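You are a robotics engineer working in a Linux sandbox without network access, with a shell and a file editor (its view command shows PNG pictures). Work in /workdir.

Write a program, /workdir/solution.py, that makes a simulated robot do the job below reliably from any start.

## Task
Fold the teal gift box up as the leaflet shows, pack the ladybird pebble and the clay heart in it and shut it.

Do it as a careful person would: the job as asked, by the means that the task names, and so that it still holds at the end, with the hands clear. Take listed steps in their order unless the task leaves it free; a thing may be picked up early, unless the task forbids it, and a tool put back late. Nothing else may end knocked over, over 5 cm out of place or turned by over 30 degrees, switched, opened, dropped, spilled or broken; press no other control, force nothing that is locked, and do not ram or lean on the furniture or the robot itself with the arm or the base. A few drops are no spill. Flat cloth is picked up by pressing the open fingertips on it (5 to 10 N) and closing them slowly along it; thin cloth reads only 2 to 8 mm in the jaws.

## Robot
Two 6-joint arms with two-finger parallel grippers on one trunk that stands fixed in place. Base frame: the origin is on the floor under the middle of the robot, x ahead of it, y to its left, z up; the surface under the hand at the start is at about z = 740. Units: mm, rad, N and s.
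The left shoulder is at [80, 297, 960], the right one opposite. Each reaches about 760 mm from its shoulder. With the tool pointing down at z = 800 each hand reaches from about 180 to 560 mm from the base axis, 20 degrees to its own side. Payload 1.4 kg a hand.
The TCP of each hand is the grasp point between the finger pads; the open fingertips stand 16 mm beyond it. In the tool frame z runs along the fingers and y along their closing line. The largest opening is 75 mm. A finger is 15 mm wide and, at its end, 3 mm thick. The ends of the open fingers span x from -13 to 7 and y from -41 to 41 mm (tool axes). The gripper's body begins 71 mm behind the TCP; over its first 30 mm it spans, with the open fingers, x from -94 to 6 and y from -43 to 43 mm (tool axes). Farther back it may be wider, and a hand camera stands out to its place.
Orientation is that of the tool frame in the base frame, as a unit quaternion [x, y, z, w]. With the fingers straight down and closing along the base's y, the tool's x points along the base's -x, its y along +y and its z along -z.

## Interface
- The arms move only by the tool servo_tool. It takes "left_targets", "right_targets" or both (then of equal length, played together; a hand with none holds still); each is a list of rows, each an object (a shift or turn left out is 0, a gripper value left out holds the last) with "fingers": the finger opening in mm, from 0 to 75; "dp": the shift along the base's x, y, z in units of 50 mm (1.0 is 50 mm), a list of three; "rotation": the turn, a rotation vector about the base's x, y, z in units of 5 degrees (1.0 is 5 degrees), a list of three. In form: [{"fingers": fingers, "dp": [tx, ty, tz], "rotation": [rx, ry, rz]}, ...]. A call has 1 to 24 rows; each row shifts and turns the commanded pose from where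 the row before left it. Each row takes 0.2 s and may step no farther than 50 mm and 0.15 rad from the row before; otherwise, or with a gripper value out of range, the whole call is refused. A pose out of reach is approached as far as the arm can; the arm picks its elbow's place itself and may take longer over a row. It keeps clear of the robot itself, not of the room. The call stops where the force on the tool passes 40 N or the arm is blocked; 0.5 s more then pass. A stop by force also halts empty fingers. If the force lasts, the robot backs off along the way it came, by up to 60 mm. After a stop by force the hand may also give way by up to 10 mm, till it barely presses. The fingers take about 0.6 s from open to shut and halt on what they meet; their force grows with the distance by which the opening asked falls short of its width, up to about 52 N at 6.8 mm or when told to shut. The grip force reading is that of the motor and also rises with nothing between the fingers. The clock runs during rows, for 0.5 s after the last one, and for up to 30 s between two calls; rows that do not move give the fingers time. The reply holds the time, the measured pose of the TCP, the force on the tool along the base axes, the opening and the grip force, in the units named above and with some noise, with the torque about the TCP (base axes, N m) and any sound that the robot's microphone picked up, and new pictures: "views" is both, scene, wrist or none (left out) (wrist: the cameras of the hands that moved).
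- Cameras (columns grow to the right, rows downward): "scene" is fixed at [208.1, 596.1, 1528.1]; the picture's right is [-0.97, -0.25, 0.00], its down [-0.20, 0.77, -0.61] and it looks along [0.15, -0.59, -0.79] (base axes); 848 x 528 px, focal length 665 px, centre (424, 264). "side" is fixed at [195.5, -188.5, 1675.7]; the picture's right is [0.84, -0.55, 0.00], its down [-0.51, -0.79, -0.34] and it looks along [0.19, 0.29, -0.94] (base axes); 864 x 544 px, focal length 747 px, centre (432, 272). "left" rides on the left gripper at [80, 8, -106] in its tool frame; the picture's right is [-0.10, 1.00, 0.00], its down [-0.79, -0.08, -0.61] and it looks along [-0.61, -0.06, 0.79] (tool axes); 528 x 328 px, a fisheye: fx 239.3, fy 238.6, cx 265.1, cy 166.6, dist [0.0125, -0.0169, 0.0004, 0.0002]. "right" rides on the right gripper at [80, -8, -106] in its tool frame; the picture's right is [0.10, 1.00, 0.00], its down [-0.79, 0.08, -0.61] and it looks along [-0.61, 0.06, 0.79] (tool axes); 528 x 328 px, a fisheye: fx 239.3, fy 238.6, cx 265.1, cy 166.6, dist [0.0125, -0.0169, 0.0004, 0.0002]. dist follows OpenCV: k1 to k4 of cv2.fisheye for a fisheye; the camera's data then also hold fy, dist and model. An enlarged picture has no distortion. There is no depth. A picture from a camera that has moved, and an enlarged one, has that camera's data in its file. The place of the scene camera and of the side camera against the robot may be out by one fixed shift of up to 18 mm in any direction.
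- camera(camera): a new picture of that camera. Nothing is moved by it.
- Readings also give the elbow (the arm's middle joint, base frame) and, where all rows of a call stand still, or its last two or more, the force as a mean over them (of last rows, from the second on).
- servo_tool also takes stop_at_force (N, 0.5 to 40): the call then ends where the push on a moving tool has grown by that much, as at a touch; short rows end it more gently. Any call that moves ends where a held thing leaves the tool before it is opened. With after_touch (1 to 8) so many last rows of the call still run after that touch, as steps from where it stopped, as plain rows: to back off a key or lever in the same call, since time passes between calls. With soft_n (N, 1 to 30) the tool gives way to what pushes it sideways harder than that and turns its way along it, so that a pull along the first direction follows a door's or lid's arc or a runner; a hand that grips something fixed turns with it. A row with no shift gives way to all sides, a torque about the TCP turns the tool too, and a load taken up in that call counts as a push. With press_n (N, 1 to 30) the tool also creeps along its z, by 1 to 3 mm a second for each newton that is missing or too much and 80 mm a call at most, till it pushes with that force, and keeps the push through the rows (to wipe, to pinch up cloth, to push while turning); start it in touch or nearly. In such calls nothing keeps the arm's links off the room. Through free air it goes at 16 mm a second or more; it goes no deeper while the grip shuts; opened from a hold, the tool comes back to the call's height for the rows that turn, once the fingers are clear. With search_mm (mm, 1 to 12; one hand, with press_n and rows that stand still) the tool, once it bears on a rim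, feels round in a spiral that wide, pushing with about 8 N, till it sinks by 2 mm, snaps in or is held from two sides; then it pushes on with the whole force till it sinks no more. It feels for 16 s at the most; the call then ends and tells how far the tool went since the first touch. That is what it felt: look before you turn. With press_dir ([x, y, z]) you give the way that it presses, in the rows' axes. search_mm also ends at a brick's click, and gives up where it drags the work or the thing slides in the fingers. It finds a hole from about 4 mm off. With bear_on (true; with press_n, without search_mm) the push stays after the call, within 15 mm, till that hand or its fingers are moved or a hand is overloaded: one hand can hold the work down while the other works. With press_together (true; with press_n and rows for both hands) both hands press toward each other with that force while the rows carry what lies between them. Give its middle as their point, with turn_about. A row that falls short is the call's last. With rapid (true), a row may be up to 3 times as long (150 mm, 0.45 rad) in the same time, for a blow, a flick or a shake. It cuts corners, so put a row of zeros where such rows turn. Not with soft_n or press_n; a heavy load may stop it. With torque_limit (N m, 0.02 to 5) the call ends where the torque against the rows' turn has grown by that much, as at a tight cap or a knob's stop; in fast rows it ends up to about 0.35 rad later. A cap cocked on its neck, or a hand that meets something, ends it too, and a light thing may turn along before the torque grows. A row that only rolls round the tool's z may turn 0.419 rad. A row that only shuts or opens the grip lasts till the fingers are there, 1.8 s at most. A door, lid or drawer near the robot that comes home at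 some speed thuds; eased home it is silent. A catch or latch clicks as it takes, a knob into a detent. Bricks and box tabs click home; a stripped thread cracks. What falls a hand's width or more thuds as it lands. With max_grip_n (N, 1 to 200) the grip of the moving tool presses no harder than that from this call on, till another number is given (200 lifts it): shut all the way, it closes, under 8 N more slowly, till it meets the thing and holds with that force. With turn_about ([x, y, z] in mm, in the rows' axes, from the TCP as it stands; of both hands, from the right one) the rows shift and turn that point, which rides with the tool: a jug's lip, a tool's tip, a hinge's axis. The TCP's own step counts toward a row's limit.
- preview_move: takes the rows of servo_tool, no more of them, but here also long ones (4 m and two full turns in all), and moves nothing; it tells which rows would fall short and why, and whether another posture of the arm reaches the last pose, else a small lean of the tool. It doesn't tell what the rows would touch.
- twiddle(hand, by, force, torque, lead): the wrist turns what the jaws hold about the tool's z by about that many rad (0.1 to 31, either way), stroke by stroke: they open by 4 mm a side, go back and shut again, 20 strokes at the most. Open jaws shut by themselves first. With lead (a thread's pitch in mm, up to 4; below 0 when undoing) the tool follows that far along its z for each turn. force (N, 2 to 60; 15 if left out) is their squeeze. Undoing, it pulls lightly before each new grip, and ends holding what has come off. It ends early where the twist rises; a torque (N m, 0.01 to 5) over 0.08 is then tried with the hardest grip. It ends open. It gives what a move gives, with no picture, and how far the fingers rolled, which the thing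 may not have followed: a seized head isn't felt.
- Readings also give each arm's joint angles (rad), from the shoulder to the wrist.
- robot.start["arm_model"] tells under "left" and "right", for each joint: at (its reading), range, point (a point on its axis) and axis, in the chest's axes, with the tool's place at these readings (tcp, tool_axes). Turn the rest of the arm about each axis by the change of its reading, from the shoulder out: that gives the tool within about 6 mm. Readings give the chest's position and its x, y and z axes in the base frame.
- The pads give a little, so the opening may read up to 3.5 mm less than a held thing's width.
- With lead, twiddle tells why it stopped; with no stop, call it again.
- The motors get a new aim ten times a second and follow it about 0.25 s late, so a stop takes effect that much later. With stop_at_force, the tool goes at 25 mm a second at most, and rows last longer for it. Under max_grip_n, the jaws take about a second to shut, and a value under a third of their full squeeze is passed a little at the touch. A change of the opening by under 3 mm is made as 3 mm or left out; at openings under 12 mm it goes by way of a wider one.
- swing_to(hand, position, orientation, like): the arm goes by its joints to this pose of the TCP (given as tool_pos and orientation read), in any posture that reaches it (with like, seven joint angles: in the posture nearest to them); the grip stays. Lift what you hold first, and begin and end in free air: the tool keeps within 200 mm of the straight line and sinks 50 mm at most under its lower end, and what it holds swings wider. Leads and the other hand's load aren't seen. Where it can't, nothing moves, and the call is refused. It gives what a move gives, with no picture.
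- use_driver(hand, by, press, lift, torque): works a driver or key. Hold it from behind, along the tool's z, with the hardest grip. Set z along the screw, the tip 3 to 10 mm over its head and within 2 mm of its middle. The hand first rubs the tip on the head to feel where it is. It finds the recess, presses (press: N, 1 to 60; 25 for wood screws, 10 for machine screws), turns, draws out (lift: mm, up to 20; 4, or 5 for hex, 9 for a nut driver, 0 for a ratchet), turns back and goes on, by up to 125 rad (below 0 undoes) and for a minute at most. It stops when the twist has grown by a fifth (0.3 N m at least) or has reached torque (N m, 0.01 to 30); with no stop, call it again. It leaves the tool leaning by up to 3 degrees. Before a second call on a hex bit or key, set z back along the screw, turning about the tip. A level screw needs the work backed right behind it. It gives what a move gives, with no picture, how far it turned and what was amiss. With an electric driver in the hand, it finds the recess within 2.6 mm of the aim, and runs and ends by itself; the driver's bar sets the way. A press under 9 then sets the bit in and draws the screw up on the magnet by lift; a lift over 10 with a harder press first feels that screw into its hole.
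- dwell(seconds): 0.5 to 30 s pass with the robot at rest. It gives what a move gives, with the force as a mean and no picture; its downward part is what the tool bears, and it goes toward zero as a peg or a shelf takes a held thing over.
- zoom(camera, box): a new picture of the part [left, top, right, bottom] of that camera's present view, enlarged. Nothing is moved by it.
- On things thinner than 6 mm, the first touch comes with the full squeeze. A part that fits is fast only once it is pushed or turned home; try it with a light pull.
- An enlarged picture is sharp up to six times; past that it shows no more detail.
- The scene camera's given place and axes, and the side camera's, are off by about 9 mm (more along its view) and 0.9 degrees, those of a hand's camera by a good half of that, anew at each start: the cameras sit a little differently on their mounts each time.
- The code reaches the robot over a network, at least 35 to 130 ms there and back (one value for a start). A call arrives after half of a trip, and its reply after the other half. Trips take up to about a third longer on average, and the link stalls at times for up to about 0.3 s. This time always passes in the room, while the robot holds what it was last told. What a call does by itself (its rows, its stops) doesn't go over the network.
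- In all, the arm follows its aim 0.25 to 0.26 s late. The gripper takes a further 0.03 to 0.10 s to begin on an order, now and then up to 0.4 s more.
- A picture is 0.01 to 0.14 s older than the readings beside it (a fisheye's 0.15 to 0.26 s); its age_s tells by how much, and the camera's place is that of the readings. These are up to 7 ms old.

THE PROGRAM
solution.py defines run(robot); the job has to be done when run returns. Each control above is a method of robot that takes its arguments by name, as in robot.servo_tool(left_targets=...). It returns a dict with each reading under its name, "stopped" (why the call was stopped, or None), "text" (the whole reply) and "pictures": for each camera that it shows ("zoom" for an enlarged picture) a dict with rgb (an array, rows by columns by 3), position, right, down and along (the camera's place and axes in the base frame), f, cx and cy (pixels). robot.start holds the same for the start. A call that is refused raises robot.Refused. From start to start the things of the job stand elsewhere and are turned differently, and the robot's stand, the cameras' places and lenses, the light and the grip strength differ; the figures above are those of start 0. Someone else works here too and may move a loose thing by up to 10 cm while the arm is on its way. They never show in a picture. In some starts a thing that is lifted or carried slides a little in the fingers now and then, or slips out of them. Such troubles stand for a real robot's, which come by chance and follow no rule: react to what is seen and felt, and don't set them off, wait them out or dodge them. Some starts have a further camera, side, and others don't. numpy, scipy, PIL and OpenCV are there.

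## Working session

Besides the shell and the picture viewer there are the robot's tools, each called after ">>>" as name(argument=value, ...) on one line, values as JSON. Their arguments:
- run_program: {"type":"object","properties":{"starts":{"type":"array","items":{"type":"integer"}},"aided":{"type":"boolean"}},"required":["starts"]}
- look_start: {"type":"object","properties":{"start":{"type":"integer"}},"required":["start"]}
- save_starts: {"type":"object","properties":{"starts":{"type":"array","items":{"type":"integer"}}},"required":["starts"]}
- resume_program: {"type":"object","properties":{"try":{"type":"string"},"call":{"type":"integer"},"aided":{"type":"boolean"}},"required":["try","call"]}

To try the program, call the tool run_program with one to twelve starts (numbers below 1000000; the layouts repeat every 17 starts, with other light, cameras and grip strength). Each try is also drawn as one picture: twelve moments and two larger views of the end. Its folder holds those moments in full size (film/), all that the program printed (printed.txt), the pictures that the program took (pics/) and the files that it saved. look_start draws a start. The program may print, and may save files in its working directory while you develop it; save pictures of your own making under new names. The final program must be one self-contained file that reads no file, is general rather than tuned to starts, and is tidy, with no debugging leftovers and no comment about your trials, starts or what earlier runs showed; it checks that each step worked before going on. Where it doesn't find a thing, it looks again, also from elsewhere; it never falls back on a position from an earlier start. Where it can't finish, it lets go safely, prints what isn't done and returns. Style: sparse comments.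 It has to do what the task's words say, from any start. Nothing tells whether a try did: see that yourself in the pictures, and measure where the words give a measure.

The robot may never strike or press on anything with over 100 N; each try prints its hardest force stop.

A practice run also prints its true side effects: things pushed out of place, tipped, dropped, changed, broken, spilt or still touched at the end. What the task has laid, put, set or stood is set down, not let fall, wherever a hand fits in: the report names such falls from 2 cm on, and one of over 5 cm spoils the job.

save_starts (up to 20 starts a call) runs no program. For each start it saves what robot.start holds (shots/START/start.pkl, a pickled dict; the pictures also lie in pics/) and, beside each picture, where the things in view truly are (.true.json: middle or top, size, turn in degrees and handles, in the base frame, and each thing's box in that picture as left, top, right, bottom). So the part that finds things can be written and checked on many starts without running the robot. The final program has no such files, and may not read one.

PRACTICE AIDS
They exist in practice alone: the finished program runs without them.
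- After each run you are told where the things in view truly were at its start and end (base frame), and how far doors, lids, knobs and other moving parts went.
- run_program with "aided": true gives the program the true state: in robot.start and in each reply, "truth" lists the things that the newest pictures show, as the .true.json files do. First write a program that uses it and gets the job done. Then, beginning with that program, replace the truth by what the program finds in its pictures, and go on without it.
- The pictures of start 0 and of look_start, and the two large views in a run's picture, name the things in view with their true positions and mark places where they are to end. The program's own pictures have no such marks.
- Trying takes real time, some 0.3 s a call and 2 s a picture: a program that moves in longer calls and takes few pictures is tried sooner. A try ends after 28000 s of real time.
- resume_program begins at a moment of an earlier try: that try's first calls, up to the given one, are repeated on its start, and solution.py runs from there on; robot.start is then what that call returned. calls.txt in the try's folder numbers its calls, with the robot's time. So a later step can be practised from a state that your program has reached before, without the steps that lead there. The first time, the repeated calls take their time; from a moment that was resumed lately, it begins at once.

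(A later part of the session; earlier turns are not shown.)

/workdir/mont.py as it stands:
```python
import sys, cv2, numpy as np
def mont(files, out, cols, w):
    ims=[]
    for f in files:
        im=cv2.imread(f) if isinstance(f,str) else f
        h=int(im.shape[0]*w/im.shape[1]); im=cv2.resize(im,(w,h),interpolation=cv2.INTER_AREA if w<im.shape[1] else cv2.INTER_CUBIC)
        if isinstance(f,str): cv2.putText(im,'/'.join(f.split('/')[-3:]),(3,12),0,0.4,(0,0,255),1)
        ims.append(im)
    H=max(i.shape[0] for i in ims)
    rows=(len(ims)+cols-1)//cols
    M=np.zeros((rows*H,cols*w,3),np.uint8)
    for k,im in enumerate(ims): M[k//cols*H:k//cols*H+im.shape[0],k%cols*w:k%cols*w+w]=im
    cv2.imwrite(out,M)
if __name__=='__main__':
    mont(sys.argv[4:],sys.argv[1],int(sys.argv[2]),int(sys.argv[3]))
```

```bash
cd /workdir && cat src/e_job.py && cat dev/dbg.py && cat dev/cal7.py && cat dev/x2.py && cat dev/fake.py
```

```text
STATION = np.array([400.0, 0.0, -90.0])
FRONTWARD, OUTWARD, UP = np.array([(0.0, -1, 0), (1, 0, 0), (0, 0, 1)])
LOW_SPOTS = [(side * x, y) for side in NAME for x, y in ((180, -10), (115, -15), (100, -78), (40, -85))]
SPOTS = LOW_SPOTS + [(side * x, y) for side in NAME for x, y in ((100, 78), (98, 163), (30, 232))]
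EAR_WAYS = {
    "back": (((1, 0, 1), FRONTWARD), ((0.7, -0.75, 1), (-0.8, -1, 0))),
    "front": (((0.7, -0.3, 1), OUTWARD), ((0.7, 0.05, 1), OUTWARD)),
}


def home(side):
    return on_table(*STATION) @ tool((240, -20, 150), (0.45, -0.1, 1), FRONTWARD, side)


class Job(Hands):
    def __init__(self, robot):
        super().__init__(robot)
        self.near_edge = 190

    def stroke(self, change, spots):
        """Finds two spots and ways to hold the hands for sliding the blank by change."""
        places = [on_table(*self.place + s * change) for s in steps(0, 1, 1 / max(2, norm(change[:2]) / 14 + abs(change[2]) / 6))]
        tracks = [np.array([apply(B, [*spot, CARD + 1]) for B in places]) for spot in spots]
        tracks = [t for t in tracks if t[:, 0].min() > max(self.near_edge + 25, 250)]
        start = self.place

        @cache
        def way(side, i):
            for wrist, camera in (((-0.1, -0.45 * side, 1), (-0.3, -side, 0)), ((-0.35, -0.3 * side, 1), (-1, -0.7 * side, 0)), ((0.1, -0.7 * side, 1), (0.2, -side, 0))):
                path, fits = [tool(p, wrist, camera) for p in tracks[i]], True
                for s in (0, 1, 0.5):
                    q = self.arms[side].posture(shifted(path[int(s * (len(path) - 1))], 0, 0, 25)) if fits else None
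                    self.place = start + s * change
                    fits = q is not None and self.room(side, [q], alone=True).min() > 12
                self.place = start
                if fits:
                    return [inv(self.box) @ T for T in path]

        strain = lambda side, i: np.max(norm(tracks[i][:, :2] - (420, -170 * side), axis=1)) ** 2
        pairs = [(l, r) for l, r in product(range(len(tracks)), repeat=2) if (tracks[l] - tracks[r])[:, 1].min() > 130 and norm(tracks[l][0] - tracks[r][0]) > 190]
        for l, r in sorted(pairs, key=lambda p: strain(-1, p[0]) + strain(1, p[1])):
            if way(-1, l) and way(1, r):
                return {-1: way(-1, l), 1: way(1, r)}

    def slide(self, goal, spots):
        """Presses both hands' tips on the flat card and slides it toward goal."""
        whole = np.r_[goal[:2] - self.place[:2], wrap(goal[2] - self.place[2])]
        for parts in range(int(abs(whole[2]) / 70) + 1, 9):
            change = whole / (1, 1, parts)
            paths = self.stroke(change, spots)
            if paths:
                break
        else:
            raise Trouble("the blank lies out of reach")
        press = np.array([0, 0, -7.0])
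        for side, p in paths.items():
            self.swing(side, shifted(p[0], 0, 0, 30), 0)
        self.move({side: [shifted(p[0], 0, 0, 8), p[0], (p[0], press)] for side, p in paths.items()}, step=15)
        for side, p in paths.items():
            ways = [unit((B - A)[:3, 3]) for A, B in zip(p, p[1:])]
            p = [(shifted(T, *4 * way), press + 3.2 * way) for T, way in zip(p[1:], ways)]
            paths[side] = p + [p[-1], p[-1][0], shifted(p[-1][0], 0, 0, 12), shifted(p[-1][0], 0, 0, 30)]
        self.move(paths)
        self.place = self.place + change

    def rest(self, *sides):
        for side in sides or NAME:
            self.swing(side, inv(self.box) @ home(side), 0)

    def hold(self, side, x, y, load=(0, 0, -20), wrist=(0.75, -0.1, 1), camera=OUTWARD):
        T = shifted(tool((x, y, CARD), wrist, camera, side), 0, 0, 2)
        self.swing(side, shifted(backed(T, 15), 0, 0, 20), 0)
        self.go(side, shifted(T, 0, 0, 8), T, (T, (0, 0, load[2])), (T, load), step=15)

    def let_go(self, side):
        T = self.aim(side)
        self.go(side, T, shifted(backed(T, 15), 0, 0, 20))

    def crease(self, name, point):
        """The hinge's frame at a point of the flap: origin, function of the angle giving the flap's way, radius."""
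        panel = PANELS[name]
        T = folded(self.angles)[panel.parent]
        point = np.array([*point, CARD / 2])
        radius = (point - panel.hinge) @ panel.out
        return apply(T, point - radius * panel.out), lambda a: T[:3, :3] @ (cos(a) * panel.out + sin(a) * np.array(UP)), radius

    def prise(self, side, name, edge, by, lean=0, gap=4.0):
        """One finger presses the card down behind the crease, the other grips the flap's cut edge, and the hand rolls."""
        panel = PANELS[name]
        camera = side * OUTWARD if panel.out[1] else FRONTWARD
        edge = np.array([*edge, CARD])
        upright = tool(edge + 5.5 * sin(lean) * UP, cos(lean) * UP + sin(lean) * camera, camera)

        def rolled(a, span, at_heel, at_edge, push=0, gap=0):
            heel = edge - (span - gap - 3) * panel.out
            T = turn_about(heel, panel.axis, a - 2.4) @ shifted(upright, *(gap - span / 2) * panel.out)
            return T, np.r_[-(at_heel + at_edge) * UP - push * panel.out, np.cross(heel - T[:3, 3], (at_edge - at_heel) * UP)]

        T, load = rolled(0, 75, 22, 4, gap=gap)
        self.swing(side, shifted(T, 0, 0, 25), 75)
        self.go(side, shifted(T, 0, 0, 6), T, (T, load), step=10)
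        span = 74 - gap
        self.go(side, *[(*rolled(0, span, 22, 4, 2), 0)] * 5, max_grip_n=11)
        with suppress(Trouble):
            for a in steps(6, by, 6):
                self.go(side, *[(*rolled(b, span - b / 8, 25, -3, 3), 0) for b in (a - 4, a - 2, a)], max_grip_n=11 + a / 30)
                self.show("prise", side)
            self.wait(1.5)
        self.snap("prise", side)
        T, load = self.aim(side), rolled(a, span, 25, -3, 3)[1]
        self.go(side, (T, load / 2, 75), (T, load / 4), T, shifted(backed(T, 15), 0, 0, 20), max_grip_n=200)

    def sweep(self, side, name, point, wrist, camera, end, forces, bite=9, openings=(0, 0)):
        """The path of a finger that hooks the flap's edge and then follows its outer face round the hinge."""
        origin, way, radius = self.crease(name, point)
        T, start = tool((0, 0, 0), wrist, camera, side), self.angles[name]
        slant = np.degrees(np.arctan2(-T[:3, 2] @ way(90), -T[:3, 2] @ way(0)))
        across = T[:3, 1] * np.sign(T[:3, 1] @ way(slant + 90))
        path = []
        for a in steps(start, end, min(6, 800 / radius)):
            finger, opening = max(a, slant), round(np.interp(a, (60, 110), openings) / 5) * 5
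            tip = origin + radius * way(a) - bite * way(finger) + np.interp(a - slant, (0, 90), (0 if opening else 4, 1.5)) * way(finger - 90)
            tip[2] = max(tip[2], 4)
            path.append((shifted(T, *tip + across * opening / 2), np.interp(a, (start, start + 20, 100), (0, *forces)) * way(finger + 85), opening))
        return shifted(path[0][0], *8 * unit(way(slant - 90) * (1, 1, 0))), path

    def ear_path(self, side, wall):
        """A fingertip takes the ear round low down, where the push has little leverage on the wall."""
        name, sign = (wall + " ear", side), PANELS[wall].out[1]
        first, last = (tool((0, 0, 0), *way, side) for way in EAR_WAYS[wall])
        path = []
        for a in steps(self.angles[name] - 15, 162, 10):
            lean = min(self.angles[wall], 78) + np.interp(a, (-15, 15, 90, 150), (0, 10, 2, -6))
            T = blend(first, last, np.interp(a, (15, 125), (0, 1)))
            ear = folded({wall: lean, name: a})[name]
            push = ear[:3, 2]
            tip = apply(ear, (side * 114, sign * 63, 0)) - push * (np.abs(push @ T[:3, :2]) @ (5.5, 2.7))
            path.append((shifted(T, *tip), push * np.interp(a - self.angles[name], (0, 20, 70), (0, 3, 1.8))))
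        return path

    def fold_ear(self, side, wall):
        path = self.ear_path(side, wall)
        self.swing(side, backed(path[0][0], 30), 0)
        self.go(side, *path, step=12)
        self.wait(4)
        self.snap("ear", side)
        back = [T for T, _ in path[:-11:-1]]
        self.go(side, *back, backed(back[-1], 30))

    def roll_path(self, side):
        """One finger raises the side flap and tucks its inner wall down, while the other backs the outer wall."""
        names = [(part, side) for part in ("outer", "top", "inner")]
        outer, top, inner = (self.angles[name] for name in names)
        # the three angles, the tip's distance from the edge, the finger's slant, its force, the opening
        keys = [(outer, top, inner, 11, 55, 0, 0), (outer + 10, top + 8, inner + 10, 11, 55, 2.5, 0), (40, 10, inner + 10, 11, 55, 2.5, 0),
                (88, 8, inner + 8, 43, 55, 3, 28), (96, 20, inner + 20, 43, 55, 8, 28), (94, 45, inner + 20, 43, 55, 8, 28), (90, 70, inner + 20, 44, 52, 8, 24)]
        path = []
        for A, B in zip(np.array(keys), keys[1:]):
            for key in A + np.outer(steps(0, 1, 1 / max(np.abs(B - A)[:4].sum() / 6, 1))[bool(path):], B - A):
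                bite, slant, force, opening = key[3:]
                total, wall = key[:3].sum(), folded(dict(zip(names, key)))[names[2]]
                finger = np.array([side * cos(max(total, slant)), 0, sin(max(total, slant))])
                push = np.cross(finger, (0, side, 0))
                T = tool((0, 0, 0), (cos(slant), -0.5, sin(slant)), FRONTWARD, side)
                across = T[:3, 1] * np.sign(T[0, 1]) * side
                tip = apply(wall, (side * 210.7, -6, 0)) - bite * finger + np.interp(total, (150, 215), (3.5, 0)) * across - 2 * push * (total > 120)
                tip[2] = max(tip[2], 5)
                path.append((shifted(T, *tip + across * opening / 2), force * push * (total < 180, 1, 1), round(opening / 4) * 4))
        return path

    def home_path(self, side):
        """The other hand's fingertip swings the inner wall down against the ears."""
        T = tool((0, 0, 0), (0.55, -0.55, 1), FRONTWARD, -side)
        path = []
        for a in steps(15, 90, 8):
            push = np.array([side * sin(a), 0, -cos(a)])
            tip = np.array([side * (76.2 - 46 * cos(a)), -3, 62.7 - 46 * sin(a)]) - 4 * push
            path.append((shifted(T, *tip), push * np.interp(a, (25, 50, 80, 90), (0, 3, 3, 5))))
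        return path

    def roll(self, side):
        path, other = self.roll_path(side), self.home_path(side)
        before = shifted(path[0][0], 14 * side, 0, 0)
        self.swing(side, backed(before, 30), 0)
        self.go(side, before, *path, step=15)
        T = tool((76, 0, 48), (0.64, -0.45, 0.77), FRONTWARD, side)
        self.go(side, (T, (0, 0, -9), 22), (T, (0, 0, -18)))
        self.show("roll", side); self.snap("roll", side); self.mark("vblock")
        self.go(-side, self.aim(-side), shifted(self.aim(-side), 0, 0, 45), *other, other[-1], other[-1], step=15)
        self.show("roll", side, -side); self.snap("roll", side); self.mark("home")
        self.go(-side, other[-1][0], other[0][0])
        self.go(side, (T, (0, 0, 0), 30), shifted(T, 0, 0, 45))


import pickle, builtins, traceback
np.set_printoptions(precision=1, suppress=True, linewidth=200)
_out=open('out.txt','w')
def print(*a): builtins.print(*a,file=_out,flush=True)
TN={'front wall':'front','back wall':'back','lid':'lid','tuck flap':'tuck'}
for _s,_n in NAME.items():
    for _a,_b in (('front ear','front ear'),('back ear','back ear'),('lid wing','wing'),('outer wall','outer'),('wall top','top'),('inner wall','inner')): TN[f'{_n} {_a}']=(_b,_s)
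def short(k): return k if isinstance(k,str) else ''.join(w[0] for w in k[0].split())+'?RL'[k[1]]
def fmt(A): return ' '.join(f'{short(k)}={v:.0f}' for k,v in A.items() if abs(v)>1.5)
class Spy:
    def __init__(s,robot):
        s.r=robot; s.start=robot.start; s.Refused=robot.Refused; s.n=globals().get('N0',0); s.truth={}; s.log=[]; s.moved=0; s.t=0; s.note(robot.start)
    def note(s,r):
        for t in r.get('truth',[]): s.truth[t['name'].replace('teal gift box ','')]=dict(t,n=s.n)
    def fresh(s): return {k:t for k,t in s.truth.items() if t['n']>=s.moved}
    def true_angles(s): return {TN[k]:s.fresh()[k]['now'] for k in TN if k in s.fresh()}
    def __getattr__(s,name):
        def f(**kw):
            r=getattr(s.r,name)(**kw); s.n+=1
            if 'left_tool_pos' in r: s.moved=s.n; s.t=r['time']; s.last=r
            s.note(r)
            s.log.append(dict(n=s.n,name=name,r={k:v for k,v in r.items() if k!='pictures'}))
            for l in r['text'].split('\n'):
                if not l.startswith(('left_','right_','time','chest','left joints','right joints','taken')) and 'times; it has' not in l and l.strip(): print('  >>',s.n,l[:200])
            return r
        return f
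class Debug:
    trace=0
    def go(s,side,*path,**kw):
        if not s.trace or len(path)<8: return super().go(side,*path,**kw)
        for k in range(0,len(path),s.trace):
            super().go(side,*path[k:k+s.trace],**dict(kw,views='wrist')); T,G=s.pose(side),s.aim(side); b=s.robot.truth['teal gift box']
            s.save(s.robot.last['pictures'][NAME[side]],'tr')
            print('  ',s.robot.n,k+s.trace,T[:3,3].round(),'e',(T-G)[:3,3].round(),np.degrees(rotvec(T[:3,:3]@G[:3,:3].T)).round(),'F',(s.box[:3,:3].T@s.robot.last[NAME[side]+'_wrist_force']).round(),'o',s.arms[side].opening,'g',s.robot.last[NAME[side]+'_gripper_force'],b['centre'],b['yaw'],fmt(s.robot.true_angles()))
    def show(s,tag,*sides):
        for h in sides:
            T,G=s.pose(h),s.aim(h)
            print(s.robot.n,tag,'?RL'[h],'p',T[:3,3],'err',(T-G)[:3,3],'F',s.box[:3,:3].T@s.robot.last[NAME[h]+'_wrist_force'],'o',s.arms[h].opening,'g',s.robot.last[NAME[h]+'_gripper_force'],'q',np.degrees(s.arms[h].q).round())
    def save(s,p,tag): cv2.imwrite(f'p{s.robot.n:03d}_{tag}.jpg',p['rgb'][...,::-1])
    def snap(s,tag,*cams,at=(0,20,60),w=520):
        for cam in cams or ('scene',):
            if cam in NAME: s.save(s.robot.camera(camera=NAME[cam])['pictures'][NAME[cam]],tag); continue
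            if not hasattr(s,'_c'+cam): setattr(s,'_c'+cam,s.robot.camera(camera=cam)['pictures'][cam])
            c=getattr(s,'_c'+cam); d=apply(s.box,at)-c['position']; z=d@c['along']
            u=d@c['right']/z*c['f']+c['cx']; v=d@c['down']/z*c['f']+c['cy']; k=w/2*c['f']/z
            s.save(s.robot.zoom(camera=cam,box=[int(max(0,u-k)),int(max(0,v-k*.63)),int(min(u+k,c['rgb'].shape[1])),int(min(v+k*.63,c['rgb'].shape[0]))])['pictures']['zoom'],tag)
        b=s.robot.truth.get('teal gift box')
        if b: print(s.robot.n,f't={s.robot.t:.0f}',tag,b['centre'],b['yaw'],b['tilt'],fmt(s.robot.true_angles()))
    def mark(s,tag):
        st=dict(n=s.robot.n,place=s.place.tolist(),angles={k:float(v) for k,v in s.angles.items()},arms={h:{k:np.asarray(getattr(a,k)).tolist() for k in ('errors','command','aim_q','load','lead')} for h,a in s.arms.items()})
        open(f'mark_{tag}.txt','w').write(f'\nSTATE={st!r}\nN0={s.robot.n}\n'); print('MARK',tag,s.robot.n)
    def restore(s):
        s.place=np.array(STATE['place']); s.angles=dict(STATE['angles'])
        for h,a in s.arms.items():
            for k,v in STATE['arms'][h].items(): setattr(a,k,np.array(v))
            a.load=np.r_[a.load,0,0,0][:6]
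class Oracle(Debug,Job):
    def look(s,*moved,**kw):
        s.wait(.5)
        for c in ('left','right'): s.robot.camera(camera=c)
        s.snap('look')
        s.angles.update(s.robot.true_angles()); t=s.robot.fresh(); b=t['teal gift box']
        F=folded(s.angles); P=[[0,0]]; Q=[b['centre'][:2]]
        for k,n in TN.items():
            if k in t and (isinstance(n,str) or n[0] in('outer','top','inner')): P.append(apply(F[n],PANELS[n].hinge)[:2]); Q.append(t[k]['pivot'][:2])
        P,Q=np.array(P)@[1,1j],np.array(Q)@[1,1j]; z=np.sum((Q-Q.mean())*np.conj(P-P.mean()))+3000*np.exp(1j*np.radians(b['yaw'])); z/=abs(z); c=Q.mean()-z*P.mean()
        s.place=np.array([c.real,c.imag,np.degrees(np.angle(z))])
        if np.abs(c+z*P-Q).max()>2: s.place=np.array([*b['centre'][:2],b['yaw']])
def run(robot):
    spy=Spy(robot)
    try:
        if 'arm_model' not in spy.start: spy.start=dict(spy.start,arm_model=ARM_MODEL)
        main(spy)
    except Trouble as e: print('TROUBLE',e)
    except Exception: print(traceback.format_exc())
    finally: pickle.dump(spy.log,open('log.pkl','wb'))
def oracle(spy):
    j=Oracle(spy)
    for h,a in j.arms.items(): a.errors[:18]=CAL[NAME[h]]
    j.place=STATION.copy()
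    if 'STATE' in globals(): j.restore()
    return j
CAL={}
CAL['left']=[0.00284, -0.00807, 0.00749, -0.01205, 0.00946, -0.02073, 1.26334, -0.42013, -0.70863, 0.0012, -0.01096, -0.0041, 5.71801, 2.3509, -8.97581, -0.00796, -0.00489, 0.00067]
CAL['right']=[-0.00957, -0.00578, 0.00159, 0.03721, -0.03949, 0.06898, 7.72301, -1.81826, -2.53575, -0.00254, -0.01013, -0.01378, -3.54215, -0.30174, 3.40921, 0.00594, -0.00669, 0.00388]
ARM_MODEL={'left': {'at': [0.72239, 0.20717, 0.0, 1.44234, 1.48842, 1.56259, 0.71977], 'range': [[-2.58309, 3.01942], [-1.53589, 2.05949], [0.0, 0.0], [0.03491, 3.05433], [-1.53589, 1.53589], [0.03491, 3.10669], [-2.05949, 2.05949]], 'point': [[60.0, 300.0, -40.9], [75.0, 286.8, 0.0], [75.0, 286.8, 0.0], [115.7, 250.9, 258.4], [302.5, 86.2, 298.9], [332.3, 60.0, 225.1], [302.6, 85.8, 189.6]], 'axis': [[0.0, 0.0, -1.0], [0.6612, 0.7502, 0.0], [0.0, 0.0, 0.0], [0.6612, 0.7502, 0.0], [0.6612, 0.7502, 0.0], [0.7502, -0.6612, 0.0037], [0.0026, 0.0086, 1.0]], 'slides': [False, False, False, False, False, False, False], 'tcp': [258.3, 84.8, 58.7], 'tool_axes': [[-1.0, 0.0027, 0.0026], [0.0026, 1.0, -0.0086], [-0.0026, -0.0086, -1.0]]}, 'right': {'at': [0.2227, 0.39706, 0.0, 1.45752, 1.28282, 1.56382, 0.22235], 'range': [[-2.58309, 3.01942], [-1.53589, 2.05949], [0.0, 0.0], [0.03491, 3.05433], [-1.53589, 1.53589], [0.03491, 3.10669], [-2.05949, 2.05949]], 'point': [[60.0, -300.0, -40.9], [79.5, -295.6, 0.0], [79.5, -295.6, 0.0], [179.1, -273.0, 243.5], [424.8, -217.3, 232.5], [463.7, -208.6, 158.6], [425.2, -217.0, 123.2]], 'axis': [[0.0, 0.0, 1.0], [-0.2209, 0.9753, 0.0], [0.0, 0.0, 0.0], [-0.2209, 0.9753, 0.0], [-0.2209, 0.9753, 0.0], [-0.9753, -0.2209, -0.0041], [0.0025, 0.0076, -1.0]], 'slides': [False, False, False, False, False, False, False], 'tcp':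 [381.6, -216.0, -7.9], 'tool_axes': [[-1.0, -0.0003, -0.0025], [-0.0003, 1.0, 0.0076], [0.0025, 0.0076, -1.0]]}}
def main(spy):
    j=oracle(spy); j.let_go(-1); j.rest()
    R=tool((70,83,38),(1,0.05,.42),FRONTWARD,1)
    L=tool((-62,-88,44),(.7,-.3,1),OUTWARD,-1)
    j.swing(1,shifted(R,40,8,20),0); j.go(1,shifted(R,0,8,0),R); j.show('R',1)
    j.swing(-1,shifted(L,0,-15,30),0); j.go(-1,shifted(L,0,-10,0),L); j.snap('L',1,-1)
    for f in (3,6,9,12,15,18,21,24):
        P={h:frame(j.pose(h)[:3,3]*(0,1,0)+T[:3,3]*(1,0,1),T[:3,:3]) for h,T in ((1,R),(-1,L))}
        j.move({1:[(P[1],(0,-f,-1))]*2,-1:[(P[-1],(0,f,0))]*2}); j.show('p',1,-1); j.snap('p',-1)
    j.move({1:[R,shifted(R,40,8,20)],-1:[L,shifted(L,0,-15,30)]}); j.look()
import pickle,glob,sys
def load(*extra):
    g={}
    src=''.join(open(f).read() for f in sorted(glob.glob('/workdir/src/*.py')))+open('/workdir/dev/cal7.py').read()+''.join(open(f).read() for f in extra)
    src+='''
import pickle
np.set_printoptions(precision=1, suppress=True, linewidth=200)
def short(k): return k if isinstance(k,str) else ''.join(w[0] for w in k[0].split())+'?RL'[k[1]]
class FR:
    start=pickle.load(open('/workdir/shots/7/start.pkl','rb'))
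class Fake(Job):
    trace=0
    def play(s,rows,**kw):
        for h,r in rows.items():
            a=s.arms[h]; a.q=a.aim_q
            for x in r: a.opening=a.opening if x[1] is None else x[1]
        s.rows=getattr(s,'rows',0)+max(map(len,rows.values()))
    def wait(s,t): pass
    def show(s,*a): pass
    def snap(s,*a,**k): pass
    def look(s,*a,**k): pass
    def mark(s,*a): pass
    def report(s,side,T,opening=0,angles=None,tag='',n=4):
        arm=s.arms[side]; G=s.box@T; out=apply(G,[-45,0,-182])-arm.point[0]
        q,miss=arm.solve(G,np.array([-np.arctan2(out[1],out[0]),.8,1.5,.8,1.57,0]),arm.true)
        b=arm.balls(q,opening); P=b[:,:3]; o=s.arms[-side]; ob=o.balls(o.aim_q,o.opening); F=folded({**s.angles,**(angles or {})})
        G_={short(k):p.distance(apply(inv(s.box@F[k]),P))-1.5 for k,p in PANELS.items()}
        G_['table']=P[:,2]-TABLE; G_['plat']=np.maximum(P[:,0]-170,P[:,2]-900); G_['ARM']=(norm(P[:,None]-ob[:,:3],axis=-1)-ob[:,3]).min(-1)
        L=sorted(((v-b[:,3]).min(),k,(v-b[:,3]).argmin()) for k,v in G_.items())
        print(tag,T[:3,3].round(),'ok' if arm.posture(G) is not None else 'NO',f'miss {miss:.0f}',np.degrees(q).round(),' '.join(f'{k}:{d:.0f}({i})' for d,k,i in L[:n]))
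def fake():
    j=Fake(FR)
    j.place=STATION.copy()
    if 'STATE' in globals():
        j.place=np.array(STATE['place']); j.angles=dict(STATE['angles'])
        for h,a in j.arms.items():
            for k,v in STATE['arms'][h].items(): setattr(a,k,np.array(v))
            a.load=np.r_[a.load,0,0,0][:6]; a.q=a.aim_q; a.opening=0
    return j
'''
    exec(compile(src,'all','exec'),g); return g
```

```bash
cd /workdir && for r in 049 063 064 027; do echo "== $r"; sed -n '/^def main/,$p' runs/${r}_start7/solution.py; done; grep -n -A6 "keys = " runs/055_start7/solution.py; cat runs/063_start7/out.txt | cut -c1-220 | tail -30; cat runs/064_start7/out.txt | cut -c1-220| tail -40; cat last.sh ed.py t10.py
```

```text
== 049
def main(spy):
    j=oracle(spy); j.let_go(-1)
    for s in (1,-1):
        j.hold(-s,45,0,(0,0,-20),(.65,-.1,1))
        for w in ('back','front'):
            j.trace=4*(s>0); j.fold_ear(s,w); j.trace=0; j.look()
        j.let_go(-s); j.rest(); j.look()
    j.mark('ears')
== 063
def main(spy):
    j=oracle(spy); side=1
    def seq(*L):
      for x,z,w,F,o in L:
        T = tool((x, -4, z), (w, -0.45, 0.85), FRONTWARD, side)
        j.go(1,*[(T,(0,0,-F),o)]*3); j.show('v',1); j.snap('v',1)
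    seq((77,46,.45,15,19),(77,46,.45,22,19),(77,42,.4,0,26),(75,32,.15,0,30),(74,14,0,0,30),(77,14,0,0,18),(80,14,0,0,0),(80,14,0,0,12),(80,14,0,0,0))
    j.mark('pinch')
    seq((80,14,0,0,12),(79,36,0,0,12),(77,42,.2,3,15),(77,46,.45,12,18),(77,46,.45,22,18),(77,46,.45,0,30))
    j.go(1,backed(j.aim(1),50)); j.look(); j.mark('roll')
== 064
def main(spy):
    j=oracle(spy); side=1
    def seq(*L):
      for y,z,ph,F,o in L:
        T = tool((80, y, z), (0, -sin(ph), cos(ph)), FRONTWARD, side)
        f=np.array([0,0,-F])
        j.go(1,*[(T,np.r_[f,np.cross(-75*T[:3,2],f)],o)]*3); j.show('v',1); j.snap('v',1,-1)
    seq((5,22,30,0,13),(28,22,46,0,13),(28,22,46,0,9.5),(28,16,46,0,9.5),(28,12,46,0,9.5),(28,12,46,5,9.5),(28,12,46,10,9.5),(28,12,46,15,9.5),(28,12,46,20,9.5),(28,12,46,25,9.5),(28,14,46,0,20),(28,60,46,0,25))
    j.go(1,backed(j.aim(1),50)); j.look(); j.mark('roll')
== 027
def main(spy):
    j=oracle(spy); j.hold(-1,-10,15)
    for k in range(3):
        if j.angles['back']>8: break
        j.prise(1,'back',(87,194.3),(.34,.94),34,(6,7,8)[k],1.1); j.look()
    if j.angles['back']<3: return
    j.let_go(-1); j.hold(-1,165,10)
    pre,path=j.sweep(1,'back',(80,195),(.8,.05,1),OUTWARD,138,1.2,12)
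    j.swing({1:shifted(pre,0,0,40)}); j.go(1,pre)
    for k in range(0,len(path),8): j.go(1,*path[k:k+8]); j.show('sw',1); j.snap('sw')
    j.wait(8); j.go(1,*[p[0] for p in path[::-1][:14]]); j.go(1,shifted(j.aim(1),100,0,0)); j.let_go(-1); j.rest(); j.look(); j.mark('back')
532:        keys = [(outer, top, inner, 11, 55, 0, 0), (outer + 10, top + 8, inner + 10, 11, 55, 2.5, 0), (40, 10, inner + 10, 11, 55, 2.5, 0),
533-                (88, 8, inner + 8, 45, 60, 3, 32), (98, 20, inner + 20, 45, 62, 9, 32), (96, 45, inner + 20, 45, 65, 8.5, 32), (90, 65, inner + 20, 45, 70, 8, 28),
534-                (90, 92, inner + 20, 45, 76, 7, 26), (90, 92, 55, 35, 84, 4, 26), (90, 90, 72, 15, 90, 0, 24)]
535-        path = []
536-        for A, B in zip(np.array(keys), keys[1:]):
537-            for key in A + np.outer(steps(0, 1, 1 / max(np.abs(B - A)[:4].sum() / 6, 1))[bool(path):], B - A):
538-                bite, slant, force, opening = key[3:]
246 v R p [ 77.4 -11.5  35.4] err [ 0.4 -7.5 -6.7] F [ 0.9 -1.2 -2. ] o 25.8 g 0.9 q [ 28.  24. 131. -10.  82.  32.]
247 t=393 v [402.0, 1.0, 741.0] -91.0 0 front=58 back=59 beL=96 feR=88 beR=88 oR=87 tR=75 iR=77
248 v R p [73.1 -6.7 34.2] err [-1.9 -2.7  2.2] F [ 2.5 -3.   1.8] o 29.8 g 0.6 q [ 36.  25. 123.   1.  99.  32.]
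249 t=395 v [402.0, 1.0, 741.0] -91.0 0 front=58 back=59 beL=96 feR=88 beR=88 oR=87 tR=75 iR=73
250 v R p [71.1 -1.  18.4] err [-2.9  3.   4.4] F [ 3.5 -1.8  2.5] o 29.8 g 0.2 q [ 40.  31. 116.   6. 109.  32.]
251 t=396 v [402.0, 1.0, 741.0] -91.0 0 front=58 back=59 beL=96 feR=89 beR=88 oR=88 tR=77 iR=81
  >> 252 stopped in row 3 (right hand): the held thing left the tool; the commanded pose is now the measured one
253 v R p [77.5  0.2 18. ] err [0.5 4.2 4. ] F [-1.1 -0.2  3. ] o 17.4 g 1.4 q [ 40.  31. 117.   6. 110.  32.]
254 t=399 v [403.0, 1.0, 741.0] -90.0 0 front=58 back=60 beL=96 feR=90 beR=90 oR=90 tR=75 iR=96
255 v R p [81.1  0.4 18.1] err [1.1 4.4 4.1] F [-1.6  0.8  0.6] o 8.3 g 53.0 q [ 39.  31. 117.   6. 109.  31.]
256 t=400 v [403.0, 1.0, 741.0] -90.0 0 front=58 back=60 beL=96 feR=90 beR=90 oR=90 tR=68 iR=112
257 v R p [79.5  0.4 17.2] err [-0.5  4.4  3.2] F [-1.5  1.8  0.9] o 12.5 g 0.6 q [ 39.  31. 118.   5. 109.  31.]
258 t=402 v [403.0, 1.0, 741.0] -90.0 0 front=58 back=60 beL=96 feR=89 beR=89 oR=89 tR=69 iR=107
259 v R p [80.6 -0.  17.2] err [0.7 4.  3.2] F [-0.3  0.6  2.5] o 8.6 g 29.8 q [ 39.  31. 118.   5. 109.  31.]
260 t=404 v [403.0, 1.0, 741.0] -90.0 0 front=58 back=60 beL=96 feR=89 beR=89 oR=90 tR=69 iR=111
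MARK pinch 260
261 v R p [79.6  0.2 17. ] err [-0.4  4.2  3. ] F [-1.4  2.1  0.4] o 11.7 g 1.1 q [ 39.  31. 118.   5. 109.  31.]
262 t=405 v [403.0, 1.0, 741.0] -90.0 0 front=58 back=60 beL=96 feR=89 beR=89 oR=89 tR=69 iR=108
263 v R p [79.6 -3.7 31.3] err [ 0.6  0.3 -4.7] F [-0.7  0.3 -3.1] o 11.8 g 0.2 q [ 39.  29. 117.  10. 109.  32.]
264 t=406 v [403.0, 1.0, 741.0] -90.0 0 front=58 back=60 beL=96 feR=89 beR=89 oR=89 tR=68 iR=108
265 v R p [79.4 -6.5 33.4] err [ 2.4 -2.5 -8.6] F [-3.5  2.9  0.5] o 15.5 g 4.1 q [ 34.  25. 125.  -1.  97.  31.]
266 t=408 v [403.0, 1.0, 741.0] -90.0 0 front=58 back=60 beL=96 feR=89 beR=89 oR=89 tR=66 iR=104
267 v R p [ 80.3 -14.9  29.1] err [  3.3 -10.9 -16.9] F [-9.   1.6  5.4] o 21.8 g 31.1 q [ 28.  24. 131. -11.  83.  31.]
268 t=409 v [402.0, 0.0, 741.0] -91.0 0 front=58 back=60 beL=96 feR=88 beR=88 oR=88 tR=64 iR=98
269 v R p [ 82.1 -19.4  25.4] err [  5.1 -15.4 -20.6] F [-9.4  3.2 13.2] o 21.8 g 31.9 q [ 28.  25. 132. -10.  83.  31.]
270 t=411 v [402.0, 0.0, 741.0] -91.0 0 front=58 back=60 beL=96 feR=88 beR=88 oR=88 tR=64 iR=98
271 v R p [ 78.3 -14.3  35.8] err [  1.3 -10.3 -10.2] F [-0.8  1.1 -2.6] o 29.9 g 0.5 q [ 27.  24. 132. -12.  80.  32.]
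272 t=413 v [402.0, -1.0, 741.0] -91.0 0 front=58 back=60 beL=96 feR=87 beR=87 oR=86 tR=59 iR=87
278 t=415 look [402.0, -1.0, 741.0] -91.0 0 front=58 back=60 beL=96 iL=19 feR=85 beR=85 oR=54 tR=44 iR=63
MARK roll 278
261 v R p [80.   2.  18.1] err [ 0.  -3.  -3.9] F [-0.8  0.4 -1.8] o 12.6 g 0.1 q [ 39.  31. 118.   5. 109.  31.]
263 t=405 v [403.0, 1.0, 741.0] -90.0 0 front=58 back=60 beL=96 feR=89 beR=89 oR=89 tR=69 iR=107
264 v R p [79.6 20.8 17.8] err [-0.4 -7.2 -4.2] F [0.1 0.8 2. ] o 12.8 g 1.0 q [ 42.  31. 128. -18. 119.  28.]
266 t=406 v [403.0, 1.0, 741.0] -90.0 0 front=58 back=60 beL=96 feR=89 beR=89 oR=89 tR=69 iR=107
267 v R p [81.4 21.2 17.7] err [ 1.4 -6.8 -4.3] F [ 1.7 -2.   2.9] o 9.3 g 2.3 q [ 42.  31. 129. -19. 120.  28.]
269 t=408 v [403.0, 1.0, 741.0] -90.0 0 front=58 back=60 beL=96 feR=89 beR=89 oR=90 tR=70 iR=110
270 v R p [81.6 23.1 15.8] err [ 1.6 -4.9 -0.2] F [ 1.3 -2.2  3.6] o 9.3 g 2.7 q [ 42.  31. 129. -19. 120.  28.]
272 t=410 v [403.0, 1.0, 741.0] -90.0 0 front=58 back=60 beL=96 feR=89 beR=89 oR=90 tR=70 iR=110
273 v R p [81.3 24.3 13.8] err [ 1.3 -3.6  1.8] F [ 0.8 -2.   5.8] o 9.3 g 2.8 q [ 42.  32. 129. -20. 120.  28.]
275 t=411 v [403.0, 1.0, 741.0] -90.0 0 front=59 back=60 beL=96 feR=89 beR=89 oR=90 tR=71 iR=109
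276 v R p [81.8 24.  12.9] err [ 1.8 -4.   0.9] F [ 0.8 -2.7 10.4] o 9.3 g 2.7 q [ 42.  32. 129. -20. 120.  28.]
278 t=412 v [403.0, 1.0, 741.0] -90.0 0 front=59 back=60 beL=96 feR=89 beR=89 oR=90 tR=72 iR=108
279 v R p [81.2 22.8 11.2] err [ 1.1 -5.1 -0.8] F [ 0.8 -2.8 15.2] o 9.3 g 3.0 q [ 42.  32. 128. -20. 120.  28.]
281 t=414 v [403.0, 1.0, 741.0] -90.0 0 front=59 back=60 beL=96 feR=89 beR=89 oR=90 tR=76 iR=105
282 v R p [81.  21.5  9.6] err [ 1.  -6.4 -2.4] F [ 0.8 -3.1 19.6] o 9.4 g 2.2 q [ 42.  32. 129. -20. 120.  28.]
284 t=415 v [403.0, 1.0, 741.0] -90.0 0 front=59 back=60 beL=96 feR=89 beR=89 oR=90 tR=80 iR=100
  >> 285 heard: click
285 v R p [81.5 19.2  7.4] err [ 1.5 -8.7 -4.6] F [ 0.6 -0.6 23. ] o 9.4 g 2.7 q [ 42.  33. 129. -20. 120.  28.]
287 t=416 v [403.0, 1.0, 741.0] -90.0 0 front=60 back=60 beL=96 feR=89 beR=89 oR=89 tR=83 iR=97
288 v R p [83.7 15.   1.6] err [  3.7 -12.9 -10.4] F [ 1.  -0.8 26.5] o 9.4 g 3.0 q [ 42.  33. 129. -20. 119.  28.]
290 t=418 v [403.0, 1.0, 741.0] -90.0 0 front=60 back=60 beL=96 feR=89 beR=89 oR=89 tR=85 iR=96
291 v R p [77.8 25.9 13.5] err [-2.2 -2.1 -0.5] F [-1.3  0.7 -0.8] o 20.5 g 0.5 q [ 42.  32. 128. -21. 120.  28.]
293 t=420 v [403.0, 1.0, 741.0] -90.0 0 front=60 back=60 beL=96 feR=89 beR=89 oR=89 tR=86 iR=94
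294 v R p [78.9 26.6 58. ] err [-1.1 -1.4 -2. ] F [-0.6 -0.1 -1.6] o 25.4 g 0.1 q [ 42.  24. 126. -11. 120.  27.]
296 t=422 v [403.0, 1.0, 741.0] -90.0 0 front=60 back=60 beL=96 feR=89 beR=89 oR=89 tR=86 iR=94
302 t=424 look [403.0, 1.0, 741.0] -90.0 0 front=60 back=60 beL=96 feR=89 beR=89 oR=89 tR=86 iR=94
MARK roll 302
#!/bin/bash
d=$(ls -dt runs/*/ | head -1); echo $d; cat $d/out.txt; tail -5 $d/printed.txt; python3 mont.py v/m.png ${1:-4} ${2:-440} $d/p*.jpg
def sub(f,a,b,n=1):
    s=open(f).read(); assert s.count(a)==n or (n==0 and a in s),(s.count(a),a); open(f,'w').write(s.replace(a,b))
def cut(f,a,b,new):
    s=open(f).read(); i=s.index(a); j=s.index(b,i+1) if b else len(s); open(f,'w').write(s[:i]+new+s[j:])
import sys; sys.path.insert(0,'dev'); from fake import load
globals().update(load('runs/064_start7/mark_roll.txt'))
j=fake(); j.let_go(-1); j.rest()
for w in ((1,.12,.62),(1,.3,.62),(1,0,.5),(1,.2,.4)):
  for c in (OUTWARD,FRONTWARD,UP):
    j.report(1,tool((72,74,22),w,c,1),tag=(w,c),n=6)
j.report(-1,tool((-62,-90,44),(.7,-.5,1),FRONTWARD,-1))
```

```bash
cd /workdir; cat runs/049_start7/out.txt | cut -c1-200 | tail -50; ls runs/064_start7 runs/064_start7/film | head -60
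```

```text
   160 4 [114.  43.  10.] e [-0. -7. -5.] [-1.  0.  0.] F [ 0.  4. -1.] o 0.0 g 41.0 [402.0, 1.0, 741.0] -91.0 front=70 back=76 beR=23 iR=18
   161 8 [102.  23.  17.] e [-4. -7. -3.] [-1.  1.  1.] F [ 1.  5. -3.] o 0.0 g 40.5 [402.0, 1.0, 741.0] -91.0 front=70 back=76 beR=62 iR=18
   162 12 [80. 17. 24.] e [-4. -3. -1.] [-0.  1.  1.] F [ 1.  2. -4.] o 0.0 g 40.6 [402.0, 1.0, 741.0] -91.0 front=70 back=72 beR=98 iR=18
   163 16 [57. 33. 29.] e [-2.  4.  4.] [1. 1. 0.] F [ 2. -2.  2.] o 0.0 g 40.8 [402.0, 1.0, 741.0] -91.0 front=70 back=67 beR=136
   164 20 [50. 46. 23.] e [1. 4. 2.] [ 1. -0. -1.] F [ 3. -6.  4.] o 0.0 g 40.6 [402.0, 1.0, 741.0] -91.0 front=70 back=59 beR=165
166 t=265 ear [402.0, 1.0, 741.0] -91.0 0 front=70 back=59 beR=165
   167 4 [60. 26. 20.] e [ 1. -4. -5.] [-1. -0. -0.] F [-2.  3. -4.] o 0.0 g 41.3 [402.0, 1.0, 741.0] -91.0 front=70 back=60 beR=131 iR=18
   168 8 [83. 22. 28.] e [-1.  2.  2.] [ 0. -0.  0.] F [-0. -4.  2.] o 0.0 g 40.0 [402.0, 1.0, 741.0] -91.0 front=70 back=60 beR=97 iR=18
   169 12 [115.  13.  41.] e [-1. -2. -4.] [-0. -0. -0.] F [-2.  2. -3.] o 0.0 g 40.4 [402.0, 1.0, 741.0] -91.0 front=70 back=60 beR=96 iR=18
174 t=270 look [402.0, 1.0, 741.0] -91.0 0 front=70 back=60 beR=96 iR=18
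   177 4 [112. -43.  19.] e [-2.  5.  3.] [1. 0. 0.] F [ 1. -4.  3.] o 0.0 g 41.0 [402.0, 1.0, 741.0] -91.0 front=82 back=60 iL=19 feR=22 beR=96 iR=18
   178 8 [106. -30.  21.] e [ 0.  0. -0.] [0. 0. 0.] F [ 2. -7.  1.] o 0.0 g 40.8 [402.0, 1.0, 741.0] -91.0 front=89 back=60 iL=19 feR=54 beR=96 iR=18
   179 12 [ 87. -29.  23.] e [ 3. -8. -3.] [-2. -0.  0.] F [ 5. -4. -1.] o 0.0 g 40.7 [402.0, 1.0, 741.0] -91.0 front=89 back=60 iL=19 feR=99 beR=96 iR=18
   180 16 [ 60. -31.  27.] e [-1. -3.  1.] [-0.  0.  0.] F [ 2. -1.  1.] o 0.0 g 40.8 [402.0, 1.0, 741.0] -91.0 front=63 back=60 iL=19 feR=134 beR=96 iR=18
   181 20 [ 49. -48.  20.] e [ 0. -5. -1.] [-1. -0.  0.] F [1. 3. 1.] o 0.0 g 41.0 [402.0, 1.0, 741.0] -91.0 front=60 back=60 iL=19 feR=165 beR=96 iR=18
183 t=289 ear [402.0, 1.0, 741.0] -91.0 0 front=60 back=60 iL=19 feR=165 beR=96 iR=18
   184 4 [ 61. -26.  27.] e [-0.  2.  1.] [ 0. -0. -0.] F [ 2. -4.  2.] o 0.0 g 40.3 [402.0, 1.0, 741.0] -91.0 front=60 back=60 iL=19 feR=131 beR=96 iR=18
   185 8 [ 85. -23.  23.] e [ 1. -2. -3.] [-1. -0.  0.] F [-2.  6. -2.] o 0.0 g 40.9 [402.0, 1.0, 741.0] -91.0 front=60 back=60 iL=19 feR=98 beR=96 iR=18
   186 12 [114. -28.  45.] e [ 1. -2. -4.] [-0. -0.  0.] F [-3.  3. -2.] o 0.0 g 40.6 [402.0, 1.0, 741.0] -91.0 front=60 back=60 iL=19 feR=96 beR=96 iR=18
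190 t=294 look [402.0, 1.0, 741.0] -91.0 0 front=60 back=60 iL=19 feR=96 beR=96 iR=18
197 t=305 look [402.0, 1.0, 741.0] -91.0 0 iL=19 feR=96 beR=96 iR=18
203 t=325 ear [402.0, 1.0, 741.0] -91.0 0 front=60 back=56 beL=164 feR=96 beR=96
208 t=329 look [402.0, 1.0, 741.0] -91.0 0 front=60 back=58 beL=96 iL=19 feR=96 beR=96
213 t=345 ear [402.0, 1.0, 741.0] -91.0 0 front=56 back=58 beL=96 iL=19 feR=96 beR=96 iR=18
218 t=349 look [402.0, 1.0, 741.0] -91.0 0 front=56 back=58 beL=96 iL=19 feR=96 beR=96 iR=18
225 t=361 look [402.0, 1.0, 741.0] -91.0 0 beL=96 iL=19 feR=96 beR=96 iR=18
MARK ears 225
runs/064_start7:
calls.txt
film
film.png
log.pkl
mark_roll.txt
out.txt
p262_v.jpg
p263_v.jpg
p265_v.jpg
p266_v.jpg
p268_v.jpg
p269_v.jpg
p271_v.jpg
p272_v.jpg
p274_v.jpg
p275_v.jpg
p277_v.jpg
p278_v.jpg
p280_v.jpg
p281_v.jpg
p283_v.jpg
p284_v.jpg
p286_v.jpg
p287_v.jpg
p289_v.jpg
p290_v.jpg
p292_v.jpg
p293_v.jpg
p295_v.jpg
p296_v.jpg
p302_look.jpg
pics
printed.txt
solution.py

runs/064_start7/film:
00_387s.png
01_387s.png
02_408s.png
03_408s.png
04_408s.png
05_408s.png
06_424s.png
07_424s.png
08_424s.png
09_424s.png
10_424s.png
11_424s.png
```

View /workdir/runs/064_start7/film.png

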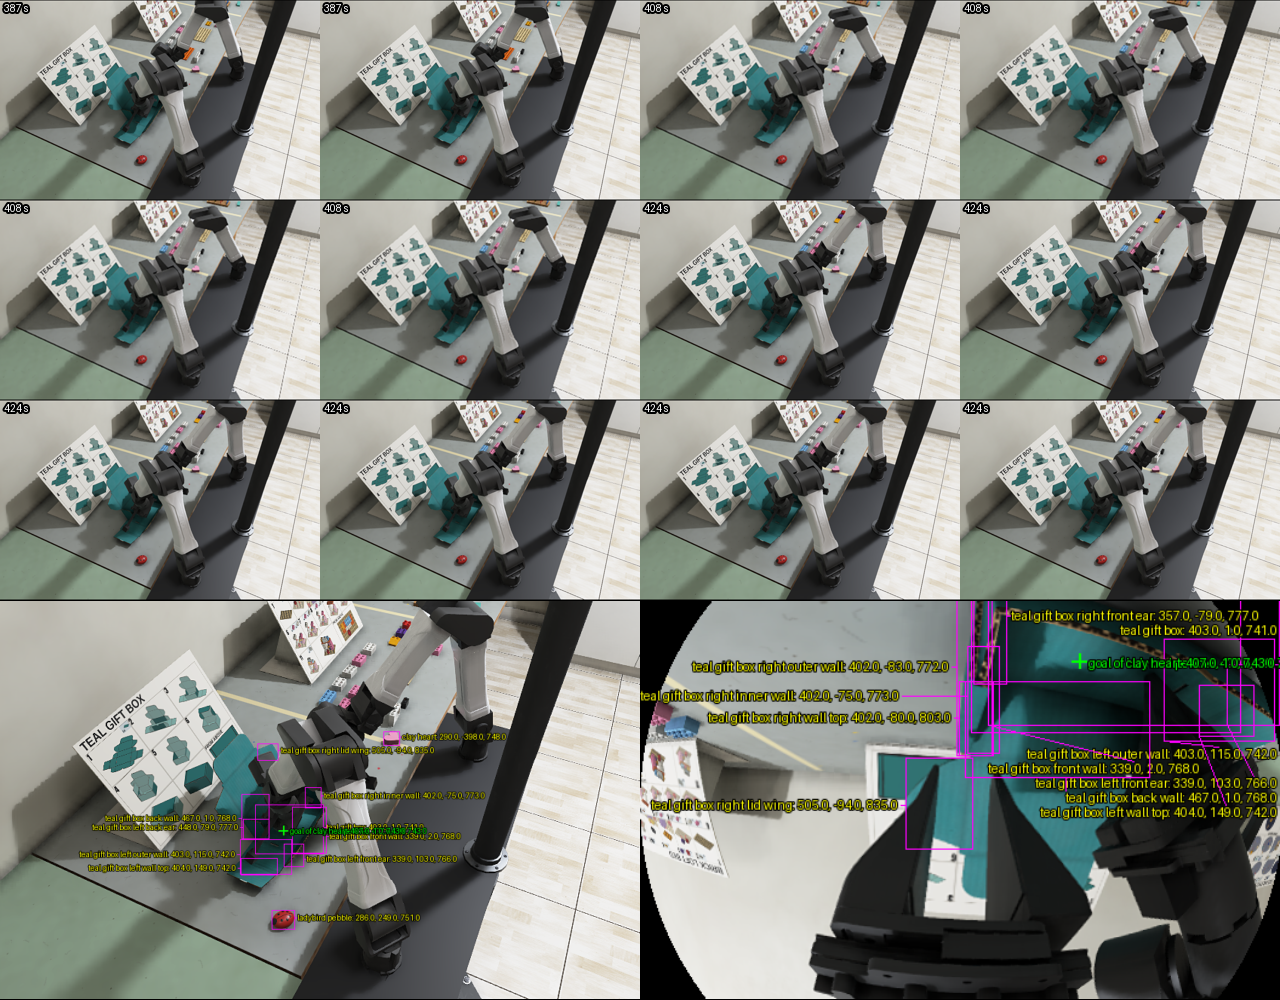

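```bash
cd /workdir && ls v | head -80; ls runs/064_start7/pics | tail
```

```text
fing.pkl
fit15.pkl
fit7.pkl
m.png
m2.png
rect.png
348_left.json
348_left.png
351_left.json
351_left.png
352_right.json
352_right.png
353_scene.json
353_scene.png
354_zoom.json
354_zoom.png
```

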